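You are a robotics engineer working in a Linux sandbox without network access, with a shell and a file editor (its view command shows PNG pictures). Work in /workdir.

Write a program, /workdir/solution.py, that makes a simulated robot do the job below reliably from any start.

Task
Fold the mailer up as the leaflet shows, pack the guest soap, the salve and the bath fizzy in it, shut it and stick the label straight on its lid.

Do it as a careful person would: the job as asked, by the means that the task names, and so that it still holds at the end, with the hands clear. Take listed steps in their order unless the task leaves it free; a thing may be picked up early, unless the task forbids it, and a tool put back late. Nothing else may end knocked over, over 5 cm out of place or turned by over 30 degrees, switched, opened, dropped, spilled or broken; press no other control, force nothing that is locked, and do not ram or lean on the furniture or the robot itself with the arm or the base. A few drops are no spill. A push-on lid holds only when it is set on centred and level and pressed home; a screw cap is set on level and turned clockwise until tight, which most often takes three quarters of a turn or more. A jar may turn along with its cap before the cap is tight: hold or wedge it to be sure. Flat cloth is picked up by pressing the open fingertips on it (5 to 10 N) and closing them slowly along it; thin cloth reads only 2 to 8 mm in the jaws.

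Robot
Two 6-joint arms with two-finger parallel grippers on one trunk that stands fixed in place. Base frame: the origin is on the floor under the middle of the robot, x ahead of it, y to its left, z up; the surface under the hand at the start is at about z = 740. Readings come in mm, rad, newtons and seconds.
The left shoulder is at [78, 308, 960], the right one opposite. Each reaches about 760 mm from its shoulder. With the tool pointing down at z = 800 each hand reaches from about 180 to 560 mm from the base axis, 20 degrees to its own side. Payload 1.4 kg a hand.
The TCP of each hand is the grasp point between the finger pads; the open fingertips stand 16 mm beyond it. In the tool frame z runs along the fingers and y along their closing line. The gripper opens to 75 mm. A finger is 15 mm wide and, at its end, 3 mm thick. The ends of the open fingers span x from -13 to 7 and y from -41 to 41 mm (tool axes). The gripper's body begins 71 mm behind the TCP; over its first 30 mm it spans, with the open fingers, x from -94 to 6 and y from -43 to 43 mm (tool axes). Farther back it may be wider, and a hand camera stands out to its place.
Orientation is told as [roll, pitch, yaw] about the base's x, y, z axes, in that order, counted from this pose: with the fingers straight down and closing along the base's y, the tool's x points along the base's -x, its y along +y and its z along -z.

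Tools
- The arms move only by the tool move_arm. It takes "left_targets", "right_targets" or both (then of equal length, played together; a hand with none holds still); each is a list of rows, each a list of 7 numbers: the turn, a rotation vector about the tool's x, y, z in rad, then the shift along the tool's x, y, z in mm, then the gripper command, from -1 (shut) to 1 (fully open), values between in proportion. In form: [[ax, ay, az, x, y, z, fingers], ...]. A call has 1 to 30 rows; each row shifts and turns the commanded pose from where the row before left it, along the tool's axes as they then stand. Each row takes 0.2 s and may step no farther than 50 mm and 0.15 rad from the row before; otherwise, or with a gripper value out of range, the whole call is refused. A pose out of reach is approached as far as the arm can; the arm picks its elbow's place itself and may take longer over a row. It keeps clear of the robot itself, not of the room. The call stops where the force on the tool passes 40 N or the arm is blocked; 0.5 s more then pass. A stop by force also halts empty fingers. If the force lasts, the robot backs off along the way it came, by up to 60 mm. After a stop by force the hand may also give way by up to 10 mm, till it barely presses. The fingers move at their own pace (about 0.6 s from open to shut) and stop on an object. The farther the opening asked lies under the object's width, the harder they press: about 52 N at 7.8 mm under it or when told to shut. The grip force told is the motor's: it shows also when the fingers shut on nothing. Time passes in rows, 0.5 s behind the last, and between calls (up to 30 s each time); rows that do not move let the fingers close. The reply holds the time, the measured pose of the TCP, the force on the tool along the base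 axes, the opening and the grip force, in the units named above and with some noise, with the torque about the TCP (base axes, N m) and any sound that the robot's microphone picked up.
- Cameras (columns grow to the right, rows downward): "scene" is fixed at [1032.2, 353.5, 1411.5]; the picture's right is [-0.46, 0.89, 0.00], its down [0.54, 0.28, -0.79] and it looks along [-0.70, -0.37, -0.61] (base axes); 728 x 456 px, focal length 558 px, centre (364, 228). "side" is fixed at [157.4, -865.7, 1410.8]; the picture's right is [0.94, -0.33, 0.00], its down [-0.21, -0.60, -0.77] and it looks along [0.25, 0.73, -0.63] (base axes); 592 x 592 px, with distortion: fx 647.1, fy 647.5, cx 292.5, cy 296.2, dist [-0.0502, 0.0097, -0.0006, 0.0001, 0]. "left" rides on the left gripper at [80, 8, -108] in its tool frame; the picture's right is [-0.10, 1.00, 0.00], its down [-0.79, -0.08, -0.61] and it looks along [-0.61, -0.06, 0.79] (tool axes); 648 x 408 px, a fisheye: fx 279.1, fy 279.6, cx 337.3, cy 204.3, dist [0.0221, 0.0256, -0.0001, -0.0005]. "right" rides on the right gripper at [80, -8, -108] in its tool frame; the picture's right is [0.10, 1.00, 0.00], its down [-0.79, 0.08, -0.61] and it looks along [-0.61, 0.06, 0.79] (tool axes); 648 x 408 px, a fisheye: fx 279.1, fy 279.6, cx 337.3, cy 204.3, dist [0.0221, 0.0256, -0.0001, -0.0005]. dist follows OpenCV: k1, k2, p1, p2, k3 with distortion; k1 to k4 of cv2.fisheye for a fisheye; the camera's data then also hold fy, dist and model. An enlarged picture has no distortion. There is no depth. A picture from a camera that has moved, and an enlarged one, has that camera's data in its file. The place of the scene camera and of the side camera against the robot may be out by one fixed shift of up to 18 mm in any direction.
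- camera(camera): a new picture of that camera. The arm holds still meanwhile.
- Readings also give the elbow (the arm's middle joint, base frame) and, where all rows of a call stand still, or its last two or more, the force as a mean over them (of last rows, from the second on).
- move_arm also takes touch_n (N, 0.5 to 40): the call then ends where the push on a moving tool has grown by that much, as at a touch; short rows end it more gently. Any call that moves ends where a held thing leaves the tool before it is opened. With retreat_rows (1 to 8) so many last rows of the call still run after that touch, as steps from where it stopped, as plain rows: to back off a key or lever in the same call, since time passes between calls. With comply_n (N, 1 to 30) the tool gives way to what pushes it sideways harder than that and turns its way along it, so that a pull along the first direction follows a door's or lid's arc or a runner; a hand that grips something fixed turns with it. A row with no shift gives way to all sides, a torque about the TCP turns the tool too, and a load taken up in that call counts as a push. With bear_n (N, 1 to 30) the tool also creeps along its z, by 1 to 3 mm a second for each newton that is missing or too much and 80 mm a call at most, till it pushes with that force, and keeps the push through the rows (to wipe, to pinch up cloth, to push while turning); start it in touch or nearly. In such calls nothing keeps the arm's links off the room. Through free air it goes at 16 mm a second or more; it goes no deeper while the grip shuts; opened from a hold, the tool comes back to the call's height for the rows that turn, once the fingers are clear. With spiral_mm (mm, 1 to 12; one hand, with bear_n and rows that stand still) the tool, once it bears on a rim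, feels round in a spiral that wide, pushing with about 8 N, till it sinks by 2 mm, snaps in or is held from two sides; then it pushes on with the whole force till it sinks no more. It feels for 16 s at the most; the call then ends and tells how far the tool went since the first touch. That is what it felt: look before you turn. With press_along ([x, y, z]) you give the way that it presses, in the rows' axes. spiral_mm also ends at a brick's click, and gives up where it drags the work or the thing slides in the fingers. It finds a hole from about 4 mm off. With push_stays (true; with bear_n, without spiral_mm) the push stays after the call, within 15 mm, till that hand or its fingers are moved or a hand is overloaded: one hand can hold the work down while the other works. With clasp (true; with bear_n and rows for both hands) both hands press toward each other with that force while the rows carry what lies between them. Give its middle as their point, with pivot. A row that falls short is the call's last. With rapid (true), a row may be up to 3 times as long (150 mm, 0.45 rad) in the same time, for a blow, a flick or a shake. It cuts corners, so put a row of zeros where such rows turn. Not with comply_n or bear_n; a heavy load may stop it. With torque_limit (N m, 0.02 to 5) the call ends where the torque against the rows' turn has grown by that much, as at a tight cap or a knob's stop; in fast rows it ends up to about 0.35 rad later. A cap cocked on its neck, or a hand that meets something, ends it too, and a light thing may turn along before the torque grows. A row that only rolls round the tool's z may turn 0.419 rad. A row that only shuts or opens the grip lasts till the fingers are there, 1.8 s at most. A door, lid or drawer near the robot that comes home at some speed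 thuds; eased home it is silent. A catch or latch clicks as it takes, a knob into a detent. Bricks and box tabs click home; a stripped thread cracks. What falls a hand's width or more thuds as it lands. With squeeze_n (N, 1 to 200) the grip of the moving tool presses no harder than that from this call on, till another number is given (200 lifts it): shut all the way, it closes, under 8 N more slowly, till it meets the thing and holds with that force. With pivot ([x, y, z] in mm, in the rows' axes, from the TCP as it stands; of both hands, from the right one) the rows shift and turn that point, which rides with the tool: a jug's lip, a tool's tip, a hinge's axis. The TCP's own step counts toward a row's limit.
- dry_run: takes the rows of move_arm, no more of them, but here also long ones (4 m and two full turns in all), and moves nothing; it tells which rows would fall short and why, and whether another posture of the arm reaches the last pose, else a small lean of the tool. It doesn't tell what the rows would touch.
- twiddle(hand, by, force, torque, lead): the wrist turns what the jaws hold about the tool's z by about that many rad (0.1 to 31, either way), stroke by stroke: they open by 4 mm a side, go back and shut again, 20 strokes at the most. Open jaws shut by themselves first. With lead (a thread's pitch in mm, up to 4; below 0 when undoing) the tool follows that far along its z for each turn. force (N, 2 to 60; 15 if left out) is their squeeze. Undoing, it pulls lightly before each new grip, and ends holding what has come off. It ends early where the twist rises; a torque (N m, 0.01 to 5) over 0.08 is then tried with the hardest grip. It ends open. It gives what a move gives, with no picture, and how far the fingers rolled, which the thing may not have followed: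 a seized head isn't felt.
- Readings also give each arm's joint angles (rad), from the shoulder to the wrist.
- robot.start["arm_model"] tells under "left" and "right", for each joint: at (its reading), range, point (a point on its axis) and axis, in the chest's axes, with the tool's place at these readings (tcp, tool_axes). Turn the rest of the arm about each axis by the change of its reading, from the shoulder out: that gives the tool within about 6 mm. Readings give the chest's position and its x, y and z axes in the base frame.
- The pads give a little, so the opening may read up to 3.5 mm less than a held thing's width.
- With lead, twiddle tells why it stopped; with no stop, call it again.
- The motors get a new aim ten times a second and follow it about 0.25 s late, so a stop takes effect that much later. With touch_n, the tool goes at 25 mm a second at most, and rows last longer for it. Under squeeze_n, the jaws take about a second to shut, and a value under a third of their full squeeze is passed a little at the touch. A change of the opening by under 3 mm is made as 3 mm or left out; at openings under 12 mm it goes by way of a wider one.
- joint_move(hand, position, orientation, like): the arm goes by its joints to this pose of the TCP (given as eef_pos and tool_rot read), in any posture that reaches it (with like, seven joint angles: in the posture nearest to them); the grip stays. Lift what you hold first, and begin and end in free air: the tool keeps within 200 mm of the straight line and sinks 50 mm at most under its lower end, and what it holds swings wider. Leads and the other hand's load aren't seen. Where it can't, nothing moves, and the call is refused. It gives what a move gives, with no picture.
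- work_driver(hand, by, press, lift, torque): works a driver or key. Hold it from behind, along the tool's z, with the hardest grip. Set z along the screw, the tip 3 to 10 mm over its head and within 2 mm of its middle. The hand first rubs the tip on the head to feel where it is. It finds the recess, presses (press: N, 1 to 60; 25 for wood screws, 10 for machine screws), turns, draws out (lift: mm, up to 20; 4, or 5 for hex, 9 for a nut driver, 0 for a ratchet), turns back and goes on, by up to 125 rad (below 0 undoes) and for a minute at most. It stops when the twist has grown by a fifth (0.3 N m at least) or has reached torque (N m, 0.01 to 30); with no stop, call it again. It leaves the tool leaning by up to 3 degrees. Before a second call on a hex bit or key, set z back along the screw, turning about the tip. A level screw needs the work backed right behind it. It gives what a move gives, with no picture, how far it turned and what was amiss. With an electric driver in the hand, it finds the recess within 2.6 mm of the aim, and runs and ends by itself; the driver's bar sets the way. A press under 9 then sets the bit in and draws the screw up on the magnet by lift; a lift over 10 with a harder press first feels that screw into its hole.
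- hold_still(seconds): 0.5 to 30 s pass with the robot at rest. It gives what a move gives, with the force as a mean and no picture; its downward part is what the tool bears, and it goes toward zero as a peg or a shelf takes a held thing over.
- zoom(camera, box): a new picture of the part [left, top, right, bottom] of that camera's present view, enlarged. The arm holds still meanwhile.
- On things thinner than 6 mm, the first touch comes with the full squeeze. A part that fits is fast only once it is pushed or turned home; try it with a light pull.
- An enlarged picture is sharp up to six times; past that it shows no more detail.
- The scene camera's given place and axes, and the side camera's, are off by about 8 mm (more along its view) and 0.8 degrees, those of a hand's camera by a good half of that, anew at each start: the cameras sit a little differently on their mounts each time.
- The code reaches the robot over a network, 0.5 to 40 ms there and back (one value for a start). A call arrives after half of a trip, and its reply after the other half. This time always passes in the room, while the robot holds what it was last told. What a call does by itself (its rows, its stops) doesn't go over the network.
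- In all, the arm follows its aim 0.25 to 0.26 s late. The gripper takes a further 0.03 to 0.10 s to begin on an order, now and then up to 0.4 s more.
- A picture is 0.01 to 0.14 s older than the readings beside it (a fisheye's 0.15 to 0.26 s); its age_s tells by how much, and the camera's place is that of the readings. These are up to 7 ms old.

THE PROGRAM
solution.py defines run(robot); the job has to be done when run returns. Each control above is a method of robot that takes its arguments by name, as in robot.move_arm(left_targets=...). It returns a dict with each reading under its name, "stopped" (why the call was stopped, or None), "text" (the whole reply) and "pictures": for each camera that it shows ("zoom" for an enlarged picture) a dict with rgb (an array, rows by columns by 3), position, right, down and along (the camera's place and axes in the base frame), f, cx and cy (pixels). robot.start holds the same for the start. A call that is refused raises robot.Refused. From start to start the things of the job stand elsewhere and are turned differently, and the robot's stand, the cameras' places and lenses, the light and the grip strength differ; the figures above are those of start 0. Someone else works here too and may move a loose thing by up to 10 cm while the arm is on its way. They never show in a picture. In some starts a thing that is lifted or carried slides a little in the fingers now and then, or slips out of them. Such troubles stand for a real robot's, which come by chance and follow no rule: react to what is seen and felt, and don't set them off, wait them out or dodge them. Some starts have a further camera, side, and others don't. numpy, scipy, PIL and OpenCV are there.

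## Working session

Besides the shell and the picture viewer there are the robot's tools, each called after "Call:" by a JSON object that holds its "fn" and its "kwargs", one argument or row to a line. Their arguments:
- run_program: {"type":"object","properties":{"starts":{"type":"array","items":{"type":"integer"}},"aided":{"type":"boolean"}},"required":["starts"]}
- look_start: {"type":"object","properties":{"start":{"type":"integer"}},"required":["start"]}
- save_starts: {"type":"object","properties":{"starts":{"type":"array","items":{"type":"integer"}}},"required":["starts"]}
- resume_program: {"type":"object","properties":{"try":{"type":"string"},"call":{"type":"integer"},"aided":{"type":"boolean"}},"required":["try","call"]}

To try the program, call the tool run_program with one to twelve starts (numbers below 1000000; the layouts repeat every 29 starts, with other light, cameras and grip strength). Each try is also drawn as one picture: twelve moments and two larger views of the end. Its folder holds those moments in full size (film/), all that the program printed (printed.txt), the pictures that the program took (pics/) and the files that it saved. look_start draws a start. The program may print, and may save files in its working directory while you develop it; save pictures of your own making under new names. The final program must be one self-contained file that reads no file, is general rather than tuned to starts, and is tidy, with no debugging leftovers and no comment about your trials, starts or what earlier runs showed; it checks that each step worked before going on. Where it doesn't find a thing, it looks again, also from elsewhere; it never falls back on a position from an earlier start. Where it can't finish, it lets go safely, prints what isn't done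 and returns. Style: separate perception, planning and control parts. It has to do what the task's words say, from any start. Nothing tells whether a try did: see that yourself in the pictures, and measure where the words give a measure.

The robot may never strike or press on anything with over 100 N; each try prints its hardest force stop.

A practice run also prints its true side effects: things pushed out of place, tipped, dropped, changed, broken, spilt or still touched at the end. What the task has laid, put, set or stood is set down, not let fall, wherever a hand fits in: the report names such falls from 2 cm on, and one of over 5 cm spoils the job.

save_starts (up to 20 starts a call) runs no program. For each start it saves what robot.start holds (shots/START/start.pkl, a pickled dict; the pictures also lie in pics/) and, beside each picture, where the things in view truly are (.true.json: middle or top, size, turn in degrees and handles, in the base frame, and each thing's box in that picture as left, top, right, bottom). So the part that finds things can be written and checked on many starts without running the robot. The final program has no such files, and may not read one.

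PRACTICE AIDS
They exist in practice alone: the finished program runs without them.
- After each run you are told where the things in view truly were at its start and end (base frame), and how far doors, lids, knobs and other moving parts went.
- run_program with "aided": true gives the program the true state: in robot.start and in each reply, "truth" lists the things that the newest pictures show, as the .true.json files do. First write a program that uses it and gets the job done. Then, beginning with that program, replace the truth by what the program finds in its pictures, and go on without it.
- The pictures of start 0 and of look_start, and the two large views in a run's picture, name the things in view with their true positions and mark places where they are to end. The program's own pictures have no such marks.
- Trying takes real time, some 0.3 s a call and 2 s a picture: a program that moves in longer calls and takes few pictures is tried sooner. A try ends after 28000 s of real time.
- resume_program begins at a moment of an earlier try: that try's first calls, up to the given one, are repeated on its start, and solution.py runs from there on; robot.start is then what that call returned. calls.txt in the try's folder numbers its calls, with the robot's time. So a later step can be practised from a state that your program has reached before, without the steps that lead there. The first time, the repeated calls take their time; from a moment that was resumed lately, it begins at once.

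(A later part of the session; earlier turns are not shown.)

```bash
cd /workdir && cat > tmp/e.py <<'E'
from rep import *
open('src/34_folded.py','a').write('''def likeliest(views, box, states):
    """Of these states of its creases, the one that the mailer looks most like."""
    def merit(angles):
        fit = MailerFit(views, box, angles, ())
        fit.cover(wide=False)
        return fit.silhouette.score(fit.body(fit.x))

    return max(states, key=merit)


''')
rep('src/60_job.py','''    def press_lid_home(self):
        self.observe(None, "lid")
''','''    def observe_lid(self):
        """A lid that was brought down either stays there or springs half open."""
        self.angles |= {"lid": 42, "tuck": 85}
        self.angles = likeliest(self.mailer_views(), self.box, [self.angles | {"lid": 90, "tuck": 115}, self.angles])
        self.observe(None, "lid")

    def press_lid_home(self):
        self.observe_lid()
''','''            self.angles["lid"] = 90
            self.observe(None, "lid")
''','''            self.observe_lid()
''','''            if space > min(16, turned[hand] - 2):
''','''            if space > min(16, turned[hand] - 2):
                require(space > -12, "there is no room to handle the label")
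''','''    def peel_label(self):
''','''    def peel_label(self, lower):
''','''                self.go("right", placed(inverse(self.box) @ seen, take_label(take)))
''','''                stroke = placed(inverse(self.box) @ seen @ pose(lower * DOWN), take_label(take))
                with contextlib.suppress(Blocked):
                    self.go("right", stroke[:-3], 30)
                self.go("right", stroke[-3:])
''','''        for _ in attempts("the label doesn't come off its feeder"):
            hold = self.peel_label()
''','''        for attempt in attempts("the label doesn't come off its feeder"):
            hold = self.peel_label(2.5 * attempt)
''')
E
PYTHONPATH=. python tmp/e.py; tail -16 src/34_folded.py | head -6; cat src/46_goods.py; sed -n '/^def fold_ear/,/^def take_ears/p' src/45_folds.py
```

```text
            now = misfit(self.x)
            slopes = np.array([misfit(self.x + step) - now for step in 0.01 * np.eye(self.x.size)]).T / 0.01
            self.x = self.x - np.linalg.lstsq(slopes, now, rcond=None)[0]


BERTHS = ((0, (33, 33)), (54, (0, 20)), (-53, (16, 28)))   # x in the box, and the pitches that fit there
FINGER_OUTLINE = np.array([(0, -6, 6, 2.5), (29, -34, 6, 7.5), (57, -61, 6, 19), (70, -94, 6, 24)])
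FINGER_EDGES = np.array([(x, y, -up) for a, b in zip(FINGER_OUTLINE, FINGER_OUTLINE[1:])
                         for up, rear, front, thickness in np.linspace(a, b, 5) for x in (rear, front) for y in (0, thickness)])


def finger_edges(tip, opening):
    """Points along the edges of both fingers."""
    return apply(tip, np.vstack([(FINGER_EDGES + (0, opening / 2, 0)) * (1, side, 1) for side in (-1, 1)]))


def distance_from_good(points, name, frame):
    local = apply(inverse(frame), points)
    if name != "guest soap":
        local = np.c_[np.hypot(*local[:, :2].T), np.zeros(len(local)), local[:, 2]]
    return box_distance(local, 0, GOODS[name]).min()


def holding_good(foot, heading, pitch):
    """The fingertip pose for a good that stands at `foot`; the hand leans to its camera's side."""
    return grip(np.add(foot, (0, 0, 15)), heading, pitch * np.array([cosd(heading), sind(heading)])) @ pose((2, 0, 7))


def plan_pick(room, hand, name, goods, pitches, obstacles):
    """The fingertip pose of the best hold on a good, and the nearest pitch within `pitches`."""
    def option(heading, pitch):
        tip, allowed = goods[name] @ holding_good((0, 0, 0), heading, pitch), np.clip(pitch, *pitches)
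        space = min(12, room.margin(hand, tip) / 2, room.margin(hand, pose((0, 0, 70)) @ tip) / 2)
        if space > 0:
            space = min(space, room.space(hand, tip, obstacles, 70), room.from_rim(apply(tip, [(0, 40, 0), (0, -40, 0)])),
                        *(distance_from_good(finger_edges(tip, 70), *good) for good in goods.items() if good[0] != name))
        return min(space, 4 * space - 12) - abs(pitch - allowed) / 4 - abs(pitch) / 100, tip, allowed

    return max((option(heading, pitch) for heading in range(0, 360, 180 if name == "guest soap" else 15)
                for pitch in range(-10, 51, 5)), key=lambda choice: choice[0])[1:]


def reachable_pitches(room, hand, box, x, pitches):
    """That part of a berth's range of pitches which leaves the arm most room."""
    choices = np.linspace(*pitches, 7)
    space = np.array([min(20, *(room.margin(hand, box @ step.pose) for step in
                                for_hand(hand, [setting_down(x, pitch).but((0, 0, up)) for up in (0, 80)])))
                      for pitch in choices])
    return choices[space > space.max() - 2][[0, -1]]


def setting_down(x, pitch, lid=0.0):
    """The soap goes in the middle and a tin at either side, tipped so that the wrist clears the lid."""
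    if x == 0:
        return Waypoint((0, 0, 0), 0).but(pose=holding_good((0, 4, CARD), -90, pitch))
    tilt = np.interp(lid, (0, 12), (12, 19))
    foot = np.array([x, 8, CARD + GOOD_WIDTH / 2 * sind(tilt)])
    return Waypoint((0, 0, 0), 0).but(pose=turn_about(foot, RIGHTWARD, tilt) @ holding_good(foot, 0, pitch))


def fold_ear(name, wall, degrees):
    """The stroke that pushes a wall's ear or the lid's flap round, and the one that leaves it."""
    push = functools.partial({"front": pushing_front_ear, "back": pushing_back_ear, "lid": pushing_flap}[name], wall)
    approach = [(25, -15, 60)] if name == "front" else [(45, 0, 60), (25, 0, 5)]
    slack = sprung_back(degrees) - 25
    clear = push(slack).but((0, 0, 25), back=30)
    return ([*map(push(-25).but, approach), *map(push, np.linspace(-25, degrees, 9))],
            [*map(push, np.linspace(degrees, slack, 4)), clear, clear.but((30, 0, 50))])


def bridging_ears(wall, newtons=0.0, more=0.0):
    """The rear finger's slanting edge lies on the back ear's; with the wall up the other lies on the front ear's.

    By bearing higher up on the ear's edge, the finger stands the wall up by `more` degrees.
    """
    ear = panel_frames({"back": wall + more, "right back ear": 90})["right back ear"]
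    spot = apply(ear, (138 - more, 101 + 0.55 * more, CARD / 2))
    step = Waypoint(spot - (0, 4, 0), -180, (47, 0), 24, newtons * DOWN, finger=-FORWARD)
    return step.but(pose=step.pose @ pose((22, 0, 15)))


def stand_back_wall(wall, more=0.0):
    """The fingers follow the back ear down and forward, till they bear on both ears."""
    touch = bridging_ears(wall - more, 0, more)
    return [touch.but((20, 0, 40)), touch.but((0, 0, 5))] + [
        bridging_ears(*step, more) for step in (*np.linspace((wall - more, 4), (87, 9), 5), (87, 16))]


def holding_ears(opening=0.0):
    """Fingers that pinch the ends of both ears."""
    return Waypoint((95, 4, 6), -90, (0, -28), opening)


def take_ears():
```

```bash
cd /workdir && python build.py >/dev/null; cat tmp/mc.py | head -70
```

```text
from vw import *
import sys,time
D,M=pickle.load(open('tmp/layouts29.pkl','rb'))
def why2(room,hand,tip,opening=None):
    a=joint_angles(hand,tip); e=2*np.degrees(np.r_[a-JOINT_LOW,JOINT_HIGH-a]); C={f'J{e.argmin()%6+1}{"-+"[e.argmin()//6]}':e.min(),'reach':10+spare_reach(a)}
    B=arm_balls(hand,a); d=B[:,2]-TABLE_Z-B[:,3]; C[f'table{d.argmin()}']=d.min()
    for n,(f,m,h) in room.blocks.items():
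        d=box_distance((B[:,:3]-f[:3,3])@f[:3,:3],m,h)-B[:,3]; C[f'{n[:4]}{d.argmin()}']=d.min()
    for n,p in (('T',TRUNK),('S',SHOULDERS)):
        d=box_distance(B[:,:3]+room.misread[hand],*p)-B[:,3]; C[f'{n}{d.argmin()}']=d.min()
    if opening is not None: C['fing']=room.clearance(finger_edges(tip, opening)).min() + 10
    k=min(C,key=C.get); return round(C[k]),hand[0]+':'+k
def worst(room,stage,box):
    v=room_for(room,stage,box); i=v.argmin(); S=[(h,s) for h,st in STAGES[stage][2].items() for s in for_hand(h,st)]
    if i<2: return round(v[i]),('mailer','edge')[i]
    if stage=='packing':
        if i%2: return round(v[i]),'wrist'
        i=i//2+1
    h,s=S[i-2]; return round(v[i]),why2(room,h,box@s.pose,s.opening)[1]+f'@{i-2}'
def stand(d): return np.array([d['edge'],np.mean([d[k][1,3] for k in('box','leaflet','tray','label')]),0])
def make(seed):
    rng=np.random.default_rng(seed)
    for _ in range(200):
        a=D[seed] if seed<29 else D[rng.integers(29)]; T={}
        for k in('box','leaflet','label','goods'):
            d=a if seed<29 else D[rng.integers(29)]; s=pose(stand(a)-stand(d))
            T[k]={n:s@f for n,f in d[k].items()} if k=='goods' else s@d[k]
        r=Room(); r.set_leaflet(T['leaflet']); r.blocks|={n:(T['goods'][n],0,GOODS[n]) for n in GOODS}; r.furnish(T['label'],T['goods']); r.table_edge=a['edge']
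        r.misread=M[rng.integers(len(M))]; P=apply(T['box'],mailer_points({}))
        tray=apply(r.blocks['tray'][0],rim(rectangle(85,110),0)); feeder=apply(T['label'],rim(rectangle(60,60),-75)+(0,38,0))
        c=[r.clearance(P,n).min() for n in('leaflet','tray','feeder')]+[r.clearance(p,'leaflet').min() for p in (tray,feeder)]
        if seed<29 or (np.array(c)>(5,12,14,45,30)).all(): return r,T,c
def chain(seed):
    r,T,c=make(seed); j=Worker.__new__(Worker); j.room=r; j.box=T['box']; O={}
    def mv(*st):
        g=j.better_place(*st); j.box=j.box if g is None else g; O[st[0]]=(*worst(r,st[0],j.box),*place_of(j.box).round().astype(int).tolist())
    def pin(name,spots,stroke,angles,*folds):
        ob=np.vstack([mailer_balls(j.box,angles|f) for f in({},*folds)]+[r.in_the_way('right',j.box@s.pose,s.opening) for s in stroke]); ob=ob[ob[:,2]>TABLE_Z+5]
        p=for_hand('left',plan_pin(r,'left',j.box,spots,ob))
        O[name]=min(why2(r,'left',j.box@p[0].pose),why2(r,'left',j.box@p[1].pose),(round(gap_between(arm_balls('left',joint_angles('left',j.box@p[1].pose)),ob)),'gap'))
    goal=plan_place(r,j.box,'flat','walls'); dr=plan_drag(r,j.box,step_towards(r,j.box,goal),12)
    O['drag']=min(why2(r,h,j.box@s.pose) for h in HANDS for s in for_hand(h,dr[h]))
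    for _ in range(7): j.box=step_towards(r,j.box,goal)
    O['flat']=(*worst(r,'flat',j.box),*place_of(j.box).round().astype(int).tolist())
    g=j.better_place('walls','ears'); hold,bent,slack,_=plan_heave(r,'right',j.box,j.box if g is None else g)
    O['heave']=min(why2(r,'right',j.box@s.pose) for s in swing_lid(hold,bent)+swing_lid(bent,slack))
    pin('pin1',[(x,172) for x in(30,50,70)],lift_flap()[0]+scoop_flap()+[holding_flap(*hold)],{})
    pin('pin2',[(10,y) for y in(-20,-5,10)],swing_lid(hold,bent),{},{'back':bent[0]})
    mv('walls','ears')
    try: plan_second_heave(r,'right',j.box)
    except Failure: O['heave2']=(-99,'')
    mv('first ear','ears','right side'); mv('ears','right side','left side'); mv('right side','left side'); mv('left side','packing'); mv('packing','lid')
    G=dict(T['goods']); ob=np.vstack([r.in_the_way('right',rest_pose('right'),0),mailer_balls(j.box,STAGES['lid'][0])])
    for n,(x,p) in zip(GOODS,BERTHS):
        tip,pitch=plan_pick(r,'left',n,G,reachable_pitches(r,'left',j.box,x,p),ob)
        act=np.degrees(np.arcsin(tip[2,0])); O[n]=min(why2(r,'left',tip),why2(r,'left',pose((0,0,70))@tip),(round(r.space('left',tip,ob,70)),'box'),(round(r.from_rim(apply(tip,[(0,40,0),(0,-40,0)])))+7,'rim'),(round(20-abs(-act-pitch)),'pitch'),
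            *((round(distance_from_good(finger_edges(tip,70),*g))+7,'good') for g in G.items() if g[0]!=n))
        del G[n],r.blocks[n]
    mv('lid')
    for k in range(5):
        sp=plan_label(r,T['label'],j.box)[0]
        if sp>16: break
        t={h:plan_label(r,T['label'],moved(j.box,0,10,15*SIDE[h]))[0] for h in HANDS}; h=max(t,key=t.get)
        if sp>t[h]-2: break
        j.box=moved(j.box,0,10,15*SIDE[h])
    O['label']=(round(sp),k)
    return O
if __name__=='__main__':
    for s in eval(sys.argv[1]):
        O=chain(s); print(s,{k:v for k,v in O.items() if v[0]<7},flush=True)
```

```bash
cd /workdir && cp tmp/mc.py mc.py; cat > tmp/a8.py <<'E'
from mc import *
box=on_table(385,-8,-90)
for seed in (138,140,221,249):
    r,T,c=make(seed); G=T['goods']; ob=np.vstack([r.in_the_way('right',rest_pose('right'),0),mailer_balls(box,STAGES['lid'][0])]); n='guest soap'
    print(seed,place_of(G[n]),'edge',round(r.table_edge))
    for h in (-15,0,15,165,180,195):
        o=[]
        for p in range(-30,51,10):
            tip=G[n]@holding_good((0,0,0),h,p)
            w=min(why2(r,'left',tip),why2(r,'left',pose((0,0,70))@tip),(round(r.space('left',tip,ob,70)),'box'),(round(r.from_rim(apply(tip,[(0,40,0),(0,-40,0)])))+7,'rim'),*((round(distance_from_good(finger_edges(tip,70),*g))+7,'good') for g in G.items() if g[0]!=n))
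            o.append(f'{w[0]}{w[1].replace("l:","")}')
        print('  ',h,round((place_of(G[n])[2]+h+180)%360-180),*o)
E
./py tmp/a8.py; sed -n '/    def margin/,/    def route/p' src/42_room.py
```

```text
138 [693.6 326.2  57.5] edge 302
   -15 42 -35box -42box -73box -107box -145box -185box -227box -270box -311box
   0 58 -33box -49box -69box -91box -115box -148box -184box -223box -265box
   15 72 -74box -80box -89box -101box -115box -131box -149box -179box -216box
   165 -138 -256box -212box -180box -146box -112box -79box -46box -15box 11box
   180 -122 -223box -191box -165box -138box -113box -88box -64box -43box -23box
   195 -108 -184box -165box -146box -129box -113box -99box -87box -76box -68box
140 [700.7 362.9 -66. ] edge 302
   -15 -81 -132box -126box -123box -122box -124box -128box -134box -143box -155box
   0 -66 -88box -93box -101box -111box -124box -139box -157box -183box -219box
   15 -51 -46box -61box -80box -101box -125box -153box -189box -227box -270box
   165 99 -151box -141box -133box -127box -123box -122box -123box -127box -134box
   180 114 -190box -171box -154box -138box -123box -110box -99box -90box -83box
   195 129 -228box -198box -173box -147box -122box -99box -76box -55box -36box
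221 [700.7 362.9 -66. ] edge 302
   -15 -81 -132box -126box -123box -122box -124box -128box -134box -143box -155box
   0 -66 -88box -93box -101box -111box -124box -139box -157box -183box -219box
   15 -51 -46box -61box -80box -101box -125box -153box -189box -227box -270box
   165 99 -151box -141box -133box -127box -123box -122box -123box -127box -134box
   180 114 -190box -171box -154box -138box -123box -110box -99box -90box -83box
   195 129 -228box -198box -173box -147box -122box -99box -76box -55box -36box
249 [647.3 346.5 -66. ] edge 249
   -15 -81 -76box -70box -67box -67box -69box -74box -82box -92box -106box
   0 -66 -50beyo11 -37box -45box -56box -70box -86box -104box -134box -171box
   15 -51 -37box -16box -24box -46box -70box -102box -139box -178box -220box
   165 99 -101box -89box -80box -73box -69box -67box -67box -71box -77box
   180 114 -139box -120box -101box -84box -68box -54box -43box -37beyo0 -42beyo0
   195 129 -178box -146box -120box -93box -68box -43box -20box -23box -26box
    def margin(self, hand, tip, opening=None):
        """How much room (mm) an arm has at this pose; a degree to a joint's end counts as 2 mm."""
        angles = joint_angles(hand, tip)
        ends = 2 * np.degrees(np.r_[angles - JOINT_LOW, JOINT_HIGH - angles].min())
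        if ends < 0:
            return ends - separation(as_right(hand, arm_chain(angles)[0]), tip)[0]
        ends = min(ends, 10 + spare_reach(angles))
        if opening is not None:
            ends = min(ends, self.clearance(finger_edges(tip, opening)).min() + 10)
        return min(self.free(hand, arm_balls(hand, angles)), ends)

    def space(self, hand, tip, obstacles, opening=0.0):
        """The same, with these obstacles in the room."""
        return min(self.margin(hand, tip), gap_between(arm_balls(hand, joint_angles(hand, tip), opening), obstacles))

    def route(self, hand, start, goal, opening, obstacles, care=1):
```

```bash
cd /workdir && cat > tmp/a9.py <<'E'
from mc import *
box=on_table(385,-8,-90); tot=np.zeros(3)
for seed in range(29):
    r,T,c=make(seed); G=T['goods']; ob=np.vstack([r.in_the_way('right',rest_pose('right'),0),mailer_balls(box,STAGES['lid'][0])]); o=[]
    for n in G:
        ok=[]
        for h in range(0,360,10):
            ok.append(any(r.margin('left',t)>2 and r.margin('left',pose((0,0,60))@t)>0 and r.space('left',t,ob,70)>0 for p in (30,20,40,10,50,0,-10) for t in [G[n]@holding_good((0,0,0),h,p)]))
        ok=np.array(ok).reshape(2,18).any(0); ok2=np.any([np.roll(ok,k) for k in range(-2,3)],0); tot+=(1,1-ok.mean(),1-ok2.mean())
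        if not ok.all(): o.append(f'{n[:5]} {G[n][0,3]:.0f},{G[n][1,3]:.0f} {18-ok.sum()}/{18-ok2.sum()}')
    if o: print(seed,o)
print(tot[1:]/tot[0]*100)
E
./py tmp/a9.py
```

```text
0 ['bath  538,135 3/0']
2 ['salve 390,144 3/0']
3 ['bath  620,350 8/4', 'salve 602,271 3/0']
7 ['bath  656,192 7/3', 'guest 692,309 11/7', 'salve 626,266 5/1']
13 ['bath  534,386 1/0']
15 ['bath  517,140 1/0']
16 ['bath  594,245 2/0', 'guest 548,358 3/0']
18 ['bath  553,402 3/0', 'salve 598,332 2/0']
19 ['bath  562,315 3/0']
23 ['bath  632,270 4/0']
[3.8 1. ]
```

```bash
cd /workdir && cat > tmp/a9.py <<'E'
from mc import *
box=on_table(385,-8,-90); tot=np.zeros(5)
for seed in (3,7,18,23):
    r,T,c=make(seed); G=T['goods']; ob=np.vstack([r.in_the_way('right',rest_pose('right'),0),mailer_balls(box,STAGES['lid'][0])]); o=[]
    for n in GOODS:
      res=[]
      for rolls,P in (((0,),(30,20,40,10,50,0,-10)),((0,),(30,20,40,10,50,0,-10,58,-20)),((0,-12,12),(30,20,40,10,50,0,-10,-20))):
        ok=[]
        for h in range(0,360,10):
            ok.append(any(r.margin('left',t)>2 and r.margin('left',pose((0,0,60))@t)>0 and r.space('left',t,ob,70)>0 for ro in rolls for p in P for t in [G[n]@turn_about((0,0,12),(cosd(h),sind(h),0),ro)@holding_good((0,0,0),h,p)]))
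        ok=np.array(ok).reshape(2,18).any(0); ok2=np.any([np.roll(ok,k) for k in range(-2,3)],0); res.append(f'{18-ok.sum()}/{18-ok2.sum()}')
      o.append(f'{G[n][0,3]:.0f},{G[n][1,3]:.0f} '+' '.join(res))
    print(seed,o)
E
./py tmp/a9.py; grep -n -A8 "^def spare_reach\|^def within_reach" src/20_arm.py | cut -d- -f2-; grep -n "^GOODS\|^GOOD_W" src/*.py
```

```text
3 ['524,278 0/0 0/0 0/0', '602,271 3/0 2/0 0/0', '620,350 8/4 8/4 1/0']
7 ['692,309 11/7 11/7 9/5', '626,266 5/1 5/1 0/0', '656,192 7/3 7/3 3/0']
18 ['538,282 0/0 0/0 0/0', '598,332 2/0 2/0 0/0', '553,402 3/0 3/0 0/0']
23 ['526,329 0/0 0/0 0/0', '552,256 0/0 0/0 0/0', '632,270 4/0 4/0 0/0']
51:def spare_reach(angles):
    """By how much (mm) the arm could still stretch."""
    return (UPPER_ARM + FOREARM) * (1 - np.cos((angles[2] - FOREARM_BEND) / 2))


def arm_chain(angles):
    """Fingertip pose of the right arm, and a point on and the direction of each joint's axis."""
    links = ((0, 0, 0), (20, 0, 0), (0, 0, UPPER_ARM), (-60, 0, 245), (0, 0, WRIST_LINK), (0, 0, 0))
    point, axes, points, directions = SHOULDER, np.eye(3), [], []
-
68:def within_reach(hand, tip):
    """This pose, or the nearest one that the joints allow; shoulder and wrist make up for bending the elbow."""
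    angles = joint_angles(hand, tip)
    angles += max(0.0, JOINT_LOW[2] + 0.01 - angles[2]) * np.array([0, -0.49, 1, -0.51, 0, 0])
    return as_right(hand, arm_chain(np.clip(angles, JOINT_LOW + 0.01, JOINT_HIGH - 0.01))[0])


def gravity_torques(angles):
    """Roughly what the arm's own weight puts on each joint (N m)."""
src/10_mailer.py:6:GOODS = {"guest soap": (35, 24, 24), "salve": (24, 24, 22), "bath fizzy": (24, 24, 22)}  # half sides, height
src/10_mailer.py:7:GOOD_WIDTH, LABEL_HEIGHT, TRAY_FLOOR = 47.0, 75.0, 5.0
```

```bash
cd /workdir && cat > tmp/e.py <<'E'
from rep import *
cut('src/46_goods.py','def plan_pick','def reachable_pitches','''def plan_pick(room, hand, name, goods, pitches, obstacles):
    """The fingertip pose of the best hold on a good, and the nearest pitch within `pitches`."""
    def option(heading, pitch, skew):
        roll = turn_about((0, 0, 12), (cosd(heading + skew[0]), sind(heading + skew[0]), 0), skew[1])
        tip, allowed = goods[name] @ roll @ holding_good((0, 0, 0), heading + skew[0], pitch), np.clip(pitch, *pitches)
        space = min(room.margin(hand, tip), room.margin(hand, pose((0, 0, 70)) @ tip)) / 2
        if space < -5:
            return -np.inf, tip, allowed
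        space = min(space, room.space(hand, tip, obstacles, 70), room.from_rim(apply(tip, [(0, 40, 0), (0, -40, 0)])),
                    *(distance_from_good(finger_edges(tip, 70), *good) for good in goods.items()))
        return min(space, 4 * space - 12) - (abs(pitch - allowed) + np.abs(skew).sum()) / 4 - abs(pitch) / 100, tip, allowed

    headings, skews = ((0, 180), SOAP_SKEWS) if name == "guest soap" else (range(0, 360, 15), [(0, 0)])
    merit, *hold = max(itertools.starmap(option, itertools.product(headings, range(-10, 51, 5), skews)),
                       key=lambda choice: choice[0])
    require(merit > -70, f"the {name} is out of reach")
    return hold


''')
rep('src/46_goods.py','FINGER_OUTLINE = ','''SOAP_SKEWS = list(itertools.product((0, -10, 10, -20, 20), (0, -12, 12)))   # turns and rolls that the jaws pull straight
FINGER_OUTLINE = ''')
rep('src/55_worker.py','''def require(condition, trouble):
    if not condition:
        raise Failure(trouble)


''','','''        self.last = {}
''','''        self.last = {}
        self.tried = 0
''','''        for tried in range(tries):
            try:
''','''        for tried in range(tries):
            self.tried = tried
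            try:
''')
rep('src/60_job.py','''"right", "back", OVERFOLD)''','''"right", "back", OVERFOLD + 7 * self.tried)''','"left", wall, 132)','"left", wall, 132 + 5 * self.tried)')
E
PYTHONPATH=. python tmp/e.py; sed -n 1,50p src/00_head.py; cat exp/f2.py
```

```text
"""Fold a gift mailer, pack it, shut it and label it.

Lengths are in mm.  A pose is a 4 x 4 matrix.  A hand's pose is that of its fingertips, with the
tool's axes.  The box frame lies on the table under the middle of the mailer's bottom, with X to
the right and Y towards the lid.
"""
import contextlib
import copy
import functools
import itertools
import re

import cv2
import numpy as np
from scipy import ndimage
from scipy.optimize import least_squares, minimize
from scipy.spatial import cKDTree
from scipy.spatial.distance import cdist

TABLE_Z = 740.0
HANDS = ("left", "right")
SIDE = {"left": -1, "right": 1}
OTHER = {"left": "right", "right": "left"}
RIGHTWARD, FORWARD, DOWN = np.diag([1.0, -1.0, -1.0])


class Failure(Exception):
    """A step that could not be done."""


class Blocked(Failure):
    """A move that the robot has stopped."""


# ======================================================================================
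# Geometry
# ======================================================================================

def unit(v):
    v = np.asarray(v, float)
    return v / (np.linalg.norm(v, axis=-1, keepdims=True) + 1e-12)


def sind(degrees):
    return np.sin(np.radians(degrees))


def cosd(degrees):
    return np.cos(np.radians(degrees))

def run(robot):
    job=begin(robot)
    if int(robot.start['pictures']['scene']['rgb'][::7,::7].sum())%2:
        _sw=Job.swing_lid_down
        def swing_lid_down(job):
            Job.swing_lid_down=_sw; s=lower_lid(); say('INJECTED lid')
            job.go('right',s[:5]); job.rig.wait(3); job.go('right',[s[3],s[2]]+roll_tuck(45)[:0:-1]); job.withdraw('right',(0,0,60))
            job.angles|={"pitch": 0, "lid": 90, "tuck": 115}
        Job.swing_lid_down=swing_lid_down
    steps(job)
```

```bash
cd /workdir; rm mc.py; cat > tmp/e.py <<'E'
from rep import *
rep('src/55_worker.py','''def attempts(trouble, count=3):
    """The tries for a step; it has failed unless the loop over them is left early."""
    yield from range(count)
    raise Failure(trouble)


''','')
rep('src/00_head.py','''    """A move that the robot has stopped."""

''','''    """A move that the robot has stopped."""


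def attempts(trouble, count=3):
    """The tries for a step; it has failed unless the loop over them is left early."""
    yield from range(count)
    raise Failure(trouble)


def require(condition, trouble):
    if not condition:
        raise Failure(trouble)

''')
E
PYTHONPATH=. python tmp/e.py; cat > exp/f3.py <<'E'

def run(robot):
    global plan_pick
    job=begin(robot); H=int(robot.start['pictures']['scene']['rgb'][::7,::7].sum())
    if H%4==0:
        _sw=Job.swing_lid_down
        def swing_lid_down(job):
            Job.swing_lid_down=_sw; s=lower_lid(); say('INJECTED lid')
            job.go('right',s[:5]); job.rig.wait(3); job.go('right',[s[3],s[2]]+roll_tuck(45)[:0:-1]); job.withdraw('right',(0,0,60))
            job.angles|={"pitch": 0, "lid": 90, "tuck": 115}
        Job.swing_lid_down=swing_lid_down
    _pp=plan_pick
    def once(*a):
        global plan_pick
        plan_pick=_pp; keep=SOAP_SKEWS[:]; t,r=[(20,0),(0,12),(20,12)][H%3]
        SOAP_SKEWS[:]=list({(t*i,r*j) for i in(1,-1) for j in(1,-1)}); say('INJECTED skew',t,r)
        try: return _pp(*a)
        finally: SOAP_SKEWS[:]=keep
    plan_pick=once
    _has=Job.has_load
    def has_load(job,tol=30):
        r=_has(job,tol)
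        if tol<30: say('    load',job.rig.gap('left'))
        return r
    Job.has_load=has_load
    steps(job)
E
python build.py exp/f3.py && timeout 500 ./py tmp/mc.py "(7,23,28,138,140,249)"
```

```text
7 {}
23 {}
28 {'guest soap': (-8, 'pitch')}
138 {'salve': (5, 'pitch')}
140 {'guest soap': (-9, 'box')}
249 {}
```

Call:
{"fn": "run_program", "kwargs": {
  "starts": [78,79,80,81,82,110,112,113,114,115,141,144],
  "aided": true
}}

```text
start 78: the program ran to its end; ended at 882 s after 610 calls; force stops 0; side effects: none; picture: runs/116_start78/film.png
truly, at the start (base frame, mm): mailer middle [368.0, -17.0, 741.0], turned -105.0 degrees; guest soap middle [515.0, 324.0, 757.0], turned -102.0 degrees; mailer inside top [372.0, -18.0, 743.0], turned -105.0 degrees; salve middle [457.0, 375.0, 756.0], turned -110.0 degrees; bath fizzy middle [394.0, 323.0, 756.0], turned 75.0 degrees; label middle [527.0, -415.0, 815.0], turned -97.0 degrees; mailer left front ear middle [319.0, 120.0, 741.0], turned to -0.0 degrees (shut 90.0, open 0.0); mailer left wall top middle [410.0, 137.0, 741.0], turned to 0.0 degrees (shut 90.0, open 0.0); mailer left outer wall middle [402.0, 106.0, 741.0], turned to -0.0 degrees (shut 90.0, open 0.0); mailer left inner wall middle [419.0, 168.0, 741.0], turned to 0.0 degrees (shut 90.0, open 0.0); mailer front wall middle [286.0, 5.0, 741.0], turned to 0.0 degrees (shut 90.0, open 0.0); mailer left back ear middle [481.0, 76.0, 741.0], turned to 0.0 degrees (shut 90.0, open 0.0); mailer right inner wall middle [318.0, -202.0, 741.0], turned to 0.0 degrees (shut 90.0, open 0.0); gift order tray middle [462.0, 339.0, 747.0], turned -105.0 degrees; label feeder middle [564.0, -419.0, 777.0], turned -97.0 degrees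; mailer right wall top middle [326.0, -172.0, 741.0], turned to 0.0 degrees (shut 90.0, open 0.0)
truly, at the end (base frame, mm): mailer middle [381.0, -8.0, 741.0], turned -93.0 degrees; label middle [386.0, -29.0, 799.0], turned -92.0 degrees; mailer right wall top middle [377.0, -103.0, 800.0], turned to 82.3 degrees (shut 90.0, open 0.0); gift order tray middle [462.0, 339.0, 747.0], turned -105.0 degrees; mailer right front ear middle [345.0, -101.0, 770.0], turned to 89.5 degrees (shut 90.0, open 0.0); mailer left wall top middle [386.0, 87.0, 800.0], turned to 80.6 degrees (shut 90.0, open 0.0); mailer right outer wall middle [377.0, -106.0, 771.0], turned to 89.6 degrees (shut 90.0, open 0.0); mailer right inner wall middle [377.0, -99.0, 772.0], turned to 96.9 degrees (shut 90.0, open 0.0); mailer right lid wing middle [378.0, -95.0, 776.0], turned to 90.8 degrees (shut 90.0, open 0.0); mailer left front ear middle [354.0, 89.0, 770.0], turned to 89.5 degrees (shut 90.0, open 0.0); mailer left outer wall middle [386.0, 90.0, 771.0], turned to 89.6 degrees (shut 90.0, open 0.0); mailer left inner wall middle [385.0, 83.0, 772.0], turned to 98.6 degrees (shut 90.0, open 0.0); mailer left lid wing middle [386.0, 79.0, 776.0], turned to 89.6 degrees (shut 90.0, open 0.0); label feeder middle [564.0, -419.0, 777.0], turned -97.0 degrees; mailer lid middle [382.0, -8.0, 797.0], turned to 91.1 degrees (shut 90.0, open 0.0); mailer front wall middle [324.0, -5.0, 770.0], turned to 89.2 degrees (shut 90.0, open 0.0)
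truly, parts that move: mailer left front ear turns from 90 (shut) to 0 (open) degrees: -0 at the start, -0 to 144 on the way, 89.5 at the end; mailer left wall top turns from 90 (shut) to 0 (open) degrees: 0 at the start, -1.1 to 99.2 on the way, 80.6 at the end; mailer left outer wall turns from 90 (shut) to 0 (open) degrees: -0 at the start, -4.1 to 90.4 on the way, 89.6 at the end; mailer left inner wall turns from 90 (shut) to 0 (open) degrees: 0 at the start, -0.6 to 105.7 on the way, 98.6 at the end; mailer front wall turns from 90 (shut) to 0 (open) degrees: 0 at the start, 0 to 96.4 on the way, 89.2 at the end; mailer left back ear turns from 90 (shut) to 0 (open) degrees: 0 at the start, 0 to 131.5 on the way, 89.5 at the end; mailer right inner wall turns from 90 (shut) to 0 (open) degrees: 0 at the start, -0.6 to 101.1 on the way, 96.9 at the end; mailer right wall top turns from 90 (shut) to 0 (open) degrees: 0 at the start, -1.1 to 98.9 on the way, 82.3 at the end

start 79: the program ran to its end; ended at 1015 s after 689 calls; force stops 1, the hardest at 42 N; side effects: none; picture: runs/116_start79/film.png
truly, at the start (base frame, mm): mailer middle [272.0, -73.0, 741.0], turned -116.0 degrees; guest soap middle [321.0, 336.0, 757.0], turned 75.0 degrees; mailer inside top [275.0, -75.0, 743.0], turned -116.0 degrees; salve middle [377.0, 282.0, 756.0], turned 67.0 degrees; bath fizzy middle [442.0, 330.0, 756.0], turned -108.0 degrees; label middle [431.0, -492.0, 815.0], turned -60.0 degrees; mailer left inner wall middle [354.0, 100.0, 741.0], turned to 0.0 degrees (shut 90.0, open 0.0); gift order tray middle [373.0, 318.0, 747.0], turned 72.0 degrees; mailer left wall top middle [340.0, 71.0, 741.0], turned to 0.0 degrees (shut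 90.0, open 0.0); mailer left outer wall middle [327.0, 42.0, 741.0], turned to -0.0 degrees (shut 90.0, open 0.0); mailer left front ear middle [247.0, 71.0, 741.0], turned to -0.0 degrees (shut 90.0, open 0.0); mailer front wall middle [195.0, -37.0, 741.0], turned to 0.0 degrees (shut 90.0, open 0.0); mailer back wall middle [349.0, -110.0, 741.0], turned to -0.0 degrees (shut 90.0, open 0.0); mailer right outer wall middle [217.0, -188.0, 741.0], turned to -0.0 degrees (shut 90.0, open 0.0); mailer right front ear middle [144.0, -145.0, 741.0], turned to -0.0 degrees (shut 90.0, open 0.0); mailer right back ear middle [296.0, -218.0, 741.0], turned to 0.0 degrees (shut 90.0, open 0.0)
truly, at the end (base frame, mm): mailer middle [411.0, 0.0, 741.0], turned -83.0 degrees; label middle [420.0, -22.0, 799.0], turned -82.0 degrees; gift order tray middle [373.0, 319.0, 747.0], turned 71.0 degrees; mailer left wall top middle [400.0, 94.0, 800.0], turned to 80.3 degrees (shut 90.0, open 0.0); label feeder middle [464.0, -473.0, 777.0], turned -60.0 degrees; mailer right wall top middle [423.0, -95.0, 800.0], turned to 80.8 degrees (shut 90.0, open 0.0); mailer left outer wall middle [400.0, 98.0, 771.0], turned to 89.6 degrees (shut 90.0, open 0.0); mailer right front ear middle [391.0, -98.0, 770.0], turned to 89.5 degrees (shut 90.0, open 0.0); mailer left inner wall middle [400.0, 91.0, 772.0], turned to 98.9 degrees (shut 90.0, open 0.0); mailer left lid wing middle [401.0, 86.0, 776.0], turned to 89.9 degrees (shut 90.0, open 0.0); mailer right outer wall middle [423.0, -98.0, 771.0], turned to 89.6 degrees (shut 90.0, open 0.0); mailer right inner wall middle [422.0, -91.0, 772.0], turned to 98.4 degrees (shut 90.0, open 0.0); mailer right lid wing middle [422.0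, -86.0, 776.0], turned to 90.3 degrees (shut 90.0, open 0.0); body lotion bottle middle [333.0, 611.0, 842.0], turned -2.0 degrees; body lotion bottle middle [217.0, 614.0, 842.0], turned 1.0 degrees; body wash bottle middle [334.0, 622.0, 1155.0], turned 0.0 degrees
truly, parts that move: mailer left inner wall turns from 90 (shut) to 0 (open) degrees: 0 at the start, -1.2 to 110.3 on the way, 98.9 at the end; mailer left wall top turns from 90 (shut) to 0 (open) degrees: 0 at the start, -1.7 to 99.1 on the way, 80.3 at the end; mailer left outer wall turns from 90 (shut) to 0 (open) degrees: -0 at the start, -5 to 90.4 on the way, 89.6 at the end; mailer left front ear turns from 90 (shut) to 0 (open) degrees: -0 at the start, -0 to 139.2 on the way, 89.5 at the end; mailer front wall turns from 90 (shut) to 0 (open) degrees: 0 at the start, 0 to 97 on the way, 89.2 at the end; mailer back wall turns from 90 (shut) to 0 (open) degrees: -0 at the start, -0 to 91.3 on the way, 91.2 at the end; mailer right outer wall turns from 90 (shut) to 0 (open) degrees: -0 at the start, -7.2 to 90.4 on the way, 89.6 at the end; mailer right front ear turns from 90 (shut) to 0 (open) degrees: -0 at the start, -0 to 162.2 on the way, 89.5 at the end

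start 80: the program ran to its end; ended at 941 s after 628 calls; force stops 0; side effects: none; picture: runs/116_start80/film.png
truly, at the start (base frame, mm): mailer middle [371.0, -162.0, 741.0], turned -90.0 degrees; guest soap middle [388.0, 293.0, 757.0], turned 50.0 degrees; mailer inside top [375.0, -162.0, 743.0], turned -90.0 degrees; salve middle [416.0, 221.0, 756.0], turned 42.0 degrees; bath fizzy middle [496.0, 237.0, 756.0], turned -133.0 degrees; label middle [455.0, -401.0, 815.0], turned -117.0 degrees; body lotion bottle middle [317.0, 614.0, 842.0], turned 1.0 degrees; body lotion bottle middle [199.0, 616.0, 842.0], turned 0.0 degrees; body wash bottle middle [318.0, 618.0, 1155.0], turned -3.0 degrees; body wash bottle middle [199.0, 618.0, 1155.0], turned 3.0 degrees; body lotion bottle middle [259.0, 656.0, 842.0], turned 7.0 degrees; body wash bottle middle [258.0, 663.0, 1155.0], turned -1.0 degrees; mailer front wall middle [286.0, -162.0, 741.0], turned to 0.0 degrees (shut 90.0, open 0.0); body lotion bottle middle [433.0, 611.0, 842.0], turned -2.0 degrees; body lotion bottle middle [376.0, 656.0, 842.0], turned 4.0 degrees; body wash bottle middle [376.0, 663.0, 1155.0], turned 7.0 degrees
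truly, at the end (base frame, mm): mailer middle [387.0, 0.0, 741.0], turned -88.0 degrees; label middle [393.0, -24.0, 799.0], turned -88.0 degrees; gift order tray middle [429.0, 256.0, 747.0], turned 46.0 degrees; mailer right wall top middle [390.0, -96.0, 800.0], turned to 81.1 degrees (shut 90.0, open 0.0); mailer right front ear middle [358.0, -96.0, 770.0], turned to 89.5 degrees (shut 90.0, open 0.0); mailer left wall top middle [384.0, 95.0, 800.0], turned to 80.3 degrees (shut 90.0, open 0.0); label feeder middle [488.0, -418.0, 777.0], turned -117.0 degrees; mailer right outer wall middle [390.0, -99.0, 771.0], turned to 89.6 degrees (shut 90.0, open 0.0); mailer right inner wall middle [390.0, -92.0, 772.0], turned to 98.1 degrees (shut 90.0, open 0.0); mailer right lid wing middle [390.0, -87.0, 776.0], turned to 91.3 degrees (shut 90.0, open 0.0); mailer left front ear middle [352.0, 94.0, 770.0], turned to 89.5 degrees (shut 90.0, open 0.0); mailer left outer wall middle [384.0, 98.0, 771.0], turned to 89.6 degrees (shut 90.0, open 0.0); mailer left inner wall middle [384.0, 91.0, 772.0], turned to 98.9 degrees (shut 90.0, open 0.0); mailer left lid wing middle [384.0, 87.0, 776.0], turned to 89.0 degrees (shut 90.0, open 0.0); body lotion bottle middle [317.0, 614.0, 842.0], turned 1.0 degrees; body wash bottle middle [318.0, 618.0, 1155.0], turned -3.0 degrees
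truly, parts that move: mailer front wall turns from 90 (shut) to 0 (open) degrees: 0 at the start, 0 to 97.9 on the way, 89.2 at the end; mailer right front ear turns from 90 (shut) to 0 (open) degrees: -0 at the start, -0 to 155.2 on the way, 89.5 at the end; mailer right wall top turns from 90 (shut) to 0 (open) degrees: 0 at the start, -1.6 to 97 on the way, 81.1 at the end; mailer right outer wall turns from 90 (shut) to 0 (open) degrees: -0 at the start, -3.9 to 90.4 on the way, 89.6 at the end; mailer right inner wall turns from 90 (shut) to 0 (open) degrees: 0 at the start, -1 to 102 on the way, 98.1 at the end; mailer right back ear turns from 90 (shut) to 0 (open) degrees: 0 at the start, 0 to 136 on the way, 89.5 at the end; mailer back wall turns from 90 (shut) to 0 (open) degrees: -0 at the start, -0 to 91.3 on the way, 91.2 at the end; mailer right lid wing turns from 90 (shut) to 0 (open) degrees: 0 at the start, -9.1 to 168.4 on the way, 91.3 at the end

start 81: the program ran to its end; ended at 937 s after 636 calls; force stops 0; side effects: none; picture: runs/116_start81/film.png
truly, at the start (base frame, mm): mailer middle [333.0, -32.0, 741.0], turned -76.0 degrees; guest soap middle [529.0, 332.0, 757.0], turned 48.0 degrees; mailer inside top [337.0, -31.0, 743.0], turned -76.0 degrees; salve middle [554.0, 259.0, 756.0], turned 40.0 degrees; bath fizzy middle [634.0, 272.0, 756.0], turned -135.0 degrees; label middle [389.0, -414.0, 815.0], turned -85.0 degrees; body wash bottle middle [199.0, 618.0, 1155.0], turned 3.0 degrees; body wash bottle middle [318.0, 618.0, 1155.0], turned -3.0 degrees; mailer front wall middle [251.0, -52.0, 741.0], turned to 0.0 degrees (shut 90.0, open 0.0); body wash bottle middle [258.0, 663.0, 1155.0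], turned -1.0 degrees; body lotion bottle middle [199.0, 616.0, 842.0], turned 0.0 degrees; body lotion bottle middle [317.0, 614.0, 842.0], turned 1.0 degrees; mailer right front ear middle [281.0, -168.0, 741.0], turned to -0.0 degrees (shut 90.0, open 0.0); mailer left front ear middle [222.0, 64.0, 741.0], turned to -0.0 degrees (shut 90.0, open 0.0); body wash bottle middle [141.0, 663.0, 1155.0], turned 1.0 degrees; body wash bottle middle [83.0, 619.0, 1155.0], turned 0.0 degrees
truly, at the end (base frame, mm): mailer middle [428.0, 0.0, 741.0], turned -84.0 degrees; label middle [432.0, -14.0, 799.0], turned -84.0 degrees; label feeder middle [427.0, -411.0, 777.0], turned -85.0 degrees; mailer left wall top middle [418.0, 95.0, 800.0], turned to 80.7 degrees (shut 90.0, open 0.0); mailer left front ear middle [386.0, 92.0, 770.0], turned to 89.5 degrees (shut 90.0, open 0.0); mailer right wall top middle [439.0, -94.0, 800.0], turned to 80.0 degrees (shut 90.0, open 0.0); mailer left outer wall middle [418.0, 98.0, 771.0], turned to 89.6 degrees (shut 90.0, open 0.0); mailer left inner wall middle [419.0, 91.0, 772.0], turned to 98.5 degrees (shut 90.0, open 0.0); mailer left lid wing middle [419.0, 87.0, 776.0], turned to 89.1 degrees (shut 90.0, open 0.0); mailer right outer wall middle [439.0, -98.0, 771.0], turned to 89.6 degrees (shut 90.0, open 0.0); mailer right inner wall middle [438.0, -90.0, 772.0], turned to 99.2 degrees (shut 90.0, open 0.0); mailer right lid wing middle [438.0, -86.0, 776.0], turned to 91.4 degrees (shut 90.0, open 0.0); body lotion bottle middle [317.0, 614.0, 842.0], turned 1.0 degrees; body wash bottle middle [318.0, 618.0, 1155.0], turned -3.0 degrees; body lotion bottle middle [199.0, 616.0, 842.0], turned 0.0 degrees; gift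 order tray middle [568.0, 293.0, 747.0], turned 45.0 degrees
truly, parts that move: mailer front wall turns from 90 (shut) to 0 (open) degrees: 0 at the start, 0 to 96.7 on the way, 89.1 at the end; mailer right front ear turns from 90 (shut) to 0 (open) degrees: -0 at the start, -0 to 156.8 on the way, 89.5 at the end; mailer left front ear turns from 90 (shut) to 0 (open) degrees: -0 at the start, -0 to 146.3 on the way, 89.5 at the end; mailer right inner wall turns from 90 (shut) to 0 (open) degrees: 0 at the start, -1.6 to 109.2 on the way, 99.2 at the end; mailer right wall top turns from 90 (shut) to 0 (open) degrees: 0 at the start, -2.2 to 93.8 on the way, 80 at the end; mailer left inner wall turns from 90 (shut) to 0 (open) degrees: 0 at the start, -1.3 to 106.8 on the way, 98.5 at the end; mailer right outer wall turns from 90 (shut) to 0 (open) degrees: -0 at the start, -6.2 to 90.4 on the way, 89.6 at the end; mailer left wall top turns from 90 (shut) to 0 (open) degrees: 0 at the start, -2 to 98.9 on the way, 80.7 at the end

start 82: the program ran to its end; ended at 1033 s after 678 calls; force stops 0; side effects: none; picture: runs/116_start82/film.png
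truly, at the start (base frame, mm): mailer middle [323.0, -138.0, 741.0], turned -111.0 degrees; guest soap middle [468.0, 243.0, 757.0], turned -169.0 degrees; mailer inside top [327.0, -139.0, 743.0], turned -111.0 degrees; salve middle [492.0, 317.0, 756.0], turned -177.0 degrees; bath fizzy middle [420.0, 354.0, 756.0], turned 8.0 degrees; label middle [377.0, -437.0, 815.0], turned -71.0 degrees; body wash bottle middle [268.0, 618.0, 1155.0], turned -3.0 degrees; mailer front wall middle [244.0, -107.0, 741.0], turned to 0.0 degrees (shut 90.0, open 0.0); body wash bottle middle [149.0, 617.0, 1155.0], turned 3.0 degrees; mailer back wall middle [403.0, -169.0, 741.0], turned to -0.0 degrees (shut 90.0, open 0.0); body lotion bottle middle [267.0, 614.0, 842.0], turned 1.0 degrees; body wash bottle middle [209.0, 663.0, 1155.0], turned -1.0 degrees; body wash bottle middle [385.0, 622.0, 1155.0], turned 0.0 degrees; mailer left outer wall middle [369.0, -19.0, 741.0], turned to -0.0 degrees (shut 90.0, open 0.0); body wash bottle middle [326.0, 663.0, 1155.0], turned 7.0 degrees; mailer left front ear middle [287.0, 4.0, 741.0], turned to -0.0 degrees (shut 90.0, open 0.0)
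truly, at the end (base frame, mm): mailer middle [397.0, 1.0, 741.0], turned -86.0 degrees; label middle [397.0, -18.0, 799.0], turned -85.0 degrees; label feeder middle [413.0, -425.0, 777.0], turned -71.0 degrees; gift order tray middle [461.0, 297.0, 747.0], turned -172.0 degrees; mailer left wall top middle [390.0, 96.0, 800.0], turned to 80.1 degrees (shut 90.0, open 0.0); mailer right wall top middle [405.0, -94.0, 800.0], turned to 80.3 degrees (shut 90.0, open 0.0); mailer left front ear middle [358.0, 94.0, 770.0], turned to 89.5 degrees (shut 90.0, open 0.0); mailer left outer wall middle [389.0, 100.0, 771.0], turned to 89.6 degrees (shut 90.0, open 0.0); mailer left inner wall middle [390.0, 93.0, 772.0], turned to 99.1 degrees (shut 90.0, open 0.0); mailer left lid wing middle [391.0, 88.0, 776.0], turned to 91.0 degrees (shut 90.0, open 0.0); mailer right outer wall middle [405.0, -97.0, 771.0], turned to 89.6 degrees (shut 90.0, open 0.0); mailer right inner wall middle [404.0, -90.0, 772.0], turned to 98.9 degrees (shut 90.0, open 0.0); mailer right lid wing middle [404.0, -85.0, 776.0], turned to 90.5 degrees (shut 90.0, open 0.0); body lotion bottle middle [267.0, 614.0, 842.0], turned 1.0 degrees; body lotion bottle middle [384.0, 611.0, 842.0], turned -2.0 degrees; body wash bottle middle [268.0, 618.0, 1155.0], turned -3.0 degrees
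truly, parts that move: mailer front wall turns from 90 (shut) to 0 (open) degrees: 0 at the start, 0 to 98.3 on the way, 89.1 at the end; mailer back wall turns from 90 (shut) to 0 (open) degrees: -0 at the start, -0.1 to 91.3 on the way, 91.3 at the end; mailer left outer wall turns from 90 (shut) to 0 (open) degrees: -0 at the start, -5.6 to 90.4 on the way, 89.6 at the end; mailer left front ear turns from 90 (shut) to 0 (open) degrees: -0 at the start, -0 to 142.6 on the way, 89.5 at the end; mailer right wall top turns from 90 (shut) to 0 (open) degrees: 0 at the start, -1.8 to 94.7 on the way, 80.3 at the end; mailer right inner wall turns from 90 (shut) to 0 (open) degrees: 0 at the start, -1.2 to 109.5 on the way, 98.9 at the end; mailer right outer wall turns from 90 (shut) to 0 (open) degrees: -0 at the start, -5.7 to 90.4 on the way, 89.6 at the end; mailer right back ear turns from 90 (shut) to 0 (open) degrees: 0 at the start, 0 to 135.5 on the way, 89.5 at the end

start 110: the program ran to its end; ended at 1109 s after 766 calls; force stops 0; side effects: none; picture: runs/116_start110/film.png
truly, at the start (base frame, mm): mailer middle [333.0, -32.0, 741.0], turned -76.0 degrees; guest soap middle [529.0, 332.0, 757.0], turned 48.0 degrees; mailer inside top [337.0, -31.0, 743.0], turned -76.0 degrees; salve middle [555.0, 259.0, 756.0], turned 40.0 degrees; bath fizzy middle [635.0, 271.0, 756.0], turned -135.0 degrees; label middle [389.0, -414.0, 815.0], turned -85.0 degrees; body wash bottle middle [199.0, 617.0, 1155.0], turned 3.0 degrees; body lotion bottle middle [199.0, 616.0, 842.0], turned 0.0 degrees; body wash bottle middle [318.0, 618.0, 1155.0], turned -3.0 degrees; mailer right front ear middle [281.0, -168.0, 741.0], turned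 to -0.0 degrees (shut 90.0, open 0.0); mailer right outer wall middle [364.0, -155.0, 741.0], turned to -0.0 degrees (shut 90.0, open 0.0); body lotion bottle middle [317.0, 614.0, 842.0], turned 1.0 degrees; mailer front wall middle [251.0, -53.0, 741.0], turned to 0.0 degrees (shut 90.0, open 0.0); mailer right wall top middle [372.0, -187.0, 741.0], turned to 0.0 degrees (shut 90.0, open 0.0); body lotion bottle middle [260.0, 656.0, 842.0], turned 7.0 degrees; mailer right inner wall middle [380.0, -217.0, 741.0], turned to 0.0 degrees (shut 90.0, open 0.0)
truly, at the end (base frame, mm): mailer middle [417.0, -11.0, 741.0], turned -85.0 degrees; label middle [419.0, -32.0, 799.0], turned -85.0 degrees; label feeder middle [427.0, -411.0, 777.0], turned -85.0 degrees; mailer right wall top middle [427.0, -106.0, 800.0], turned to 81.8 degrees (shut 90.0, open 0.0); mailer right front ear middle [395.0, -109.0, 770.0], turned to 89.5 degrees (shut 90.0, open 0.0); mailer left wall top middle [408.0, 84.0, 800.0], turned to 81.1 degrees (shut 90.0, open 0.0); mailer right outer wall middle [427.0, -109.0, 771.0], turned to 89.6 degrees (shut 90.0, open 0.0); mailer right inner wall middle [426.0, -102.0, 772.0], turned to 97.4 degrees (shut 90.0, open 0.0); mailer right lid wing middle [426.0, -98.0, 776.0], turned to 90.4 degrees (shut 90.0, open 0.0); mailer left outer wall middle [408.0, 87.0, 771.0], turned to 89.6 degrees (shut 90.0, open 0.0); mailer left inner wall middle [409.0, 80.0, 772.0], turned to 98.1 degrees (shut 90.0, open 0.0); mailer left lid wing middle [409.0, 76.0, 776.0], turned to 89.0 degrees (shut 90.0, open 0.0); body lotion bottle middle [317.0, 614.0, 842.0], turned 1.0 degrees; body lotion bottle middle [199.0, 616.0, 842.0], turned 0.0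 degrees; gift order tray middle [568.0, 292.0, 747.0], turned 45.0 degrees; mailer front wall middle [361.0, -17.0, 770.0], turned to 89.1 degrees (shut 90.0, open 0.0)
truly, parts that move: mailer right front ear turns from 90 (shut) to 0 (open) degrees: -0 at the start, -0 to 158.8 on the way, 89.5 at the end; mailer right outer wall turns from 90 (shut) to 0 (open) degrees: -0 at the start, -5.2 to 90.4 on the way, 89.6 at the end; mailer front wall turns from 90 (shut) to 0 (open) degrees: 0 at the start, 0 to 97.1 on the way, 89.1 at the end; mailer right wall top turns from 90 (shut) to 0 (open) degrees: 0 at the start, -1.8 to 98.3 on the way, 81.8 at the end; mailer right inner wall turns from 90 (shut) to 0 (open) degrees: 0 at the start, -1.2 to 102.1 on the way, 97.4 at the end; mailer left inner wall turns from 90 (shut) to 0 (open) degrees: 0 at the start, -1.4 to 109.8 on the way, 98.1 at the end; mailer left wall top turns from 90 (shut) to 0 (open) degrees: 0 at the start, -2 to 99.1 on the way, 81.1 at the end; mailer left outer wall turns from 90 (shut) to 0 (open) degrees: -0 at the start, -6.5 to 90.4 on the way, 89.6 at the end

start 112: the program ran to its end; ended at 1035 s after 681 calls; force stops 0; side effects: none; picture: runs/116_start112/film.png
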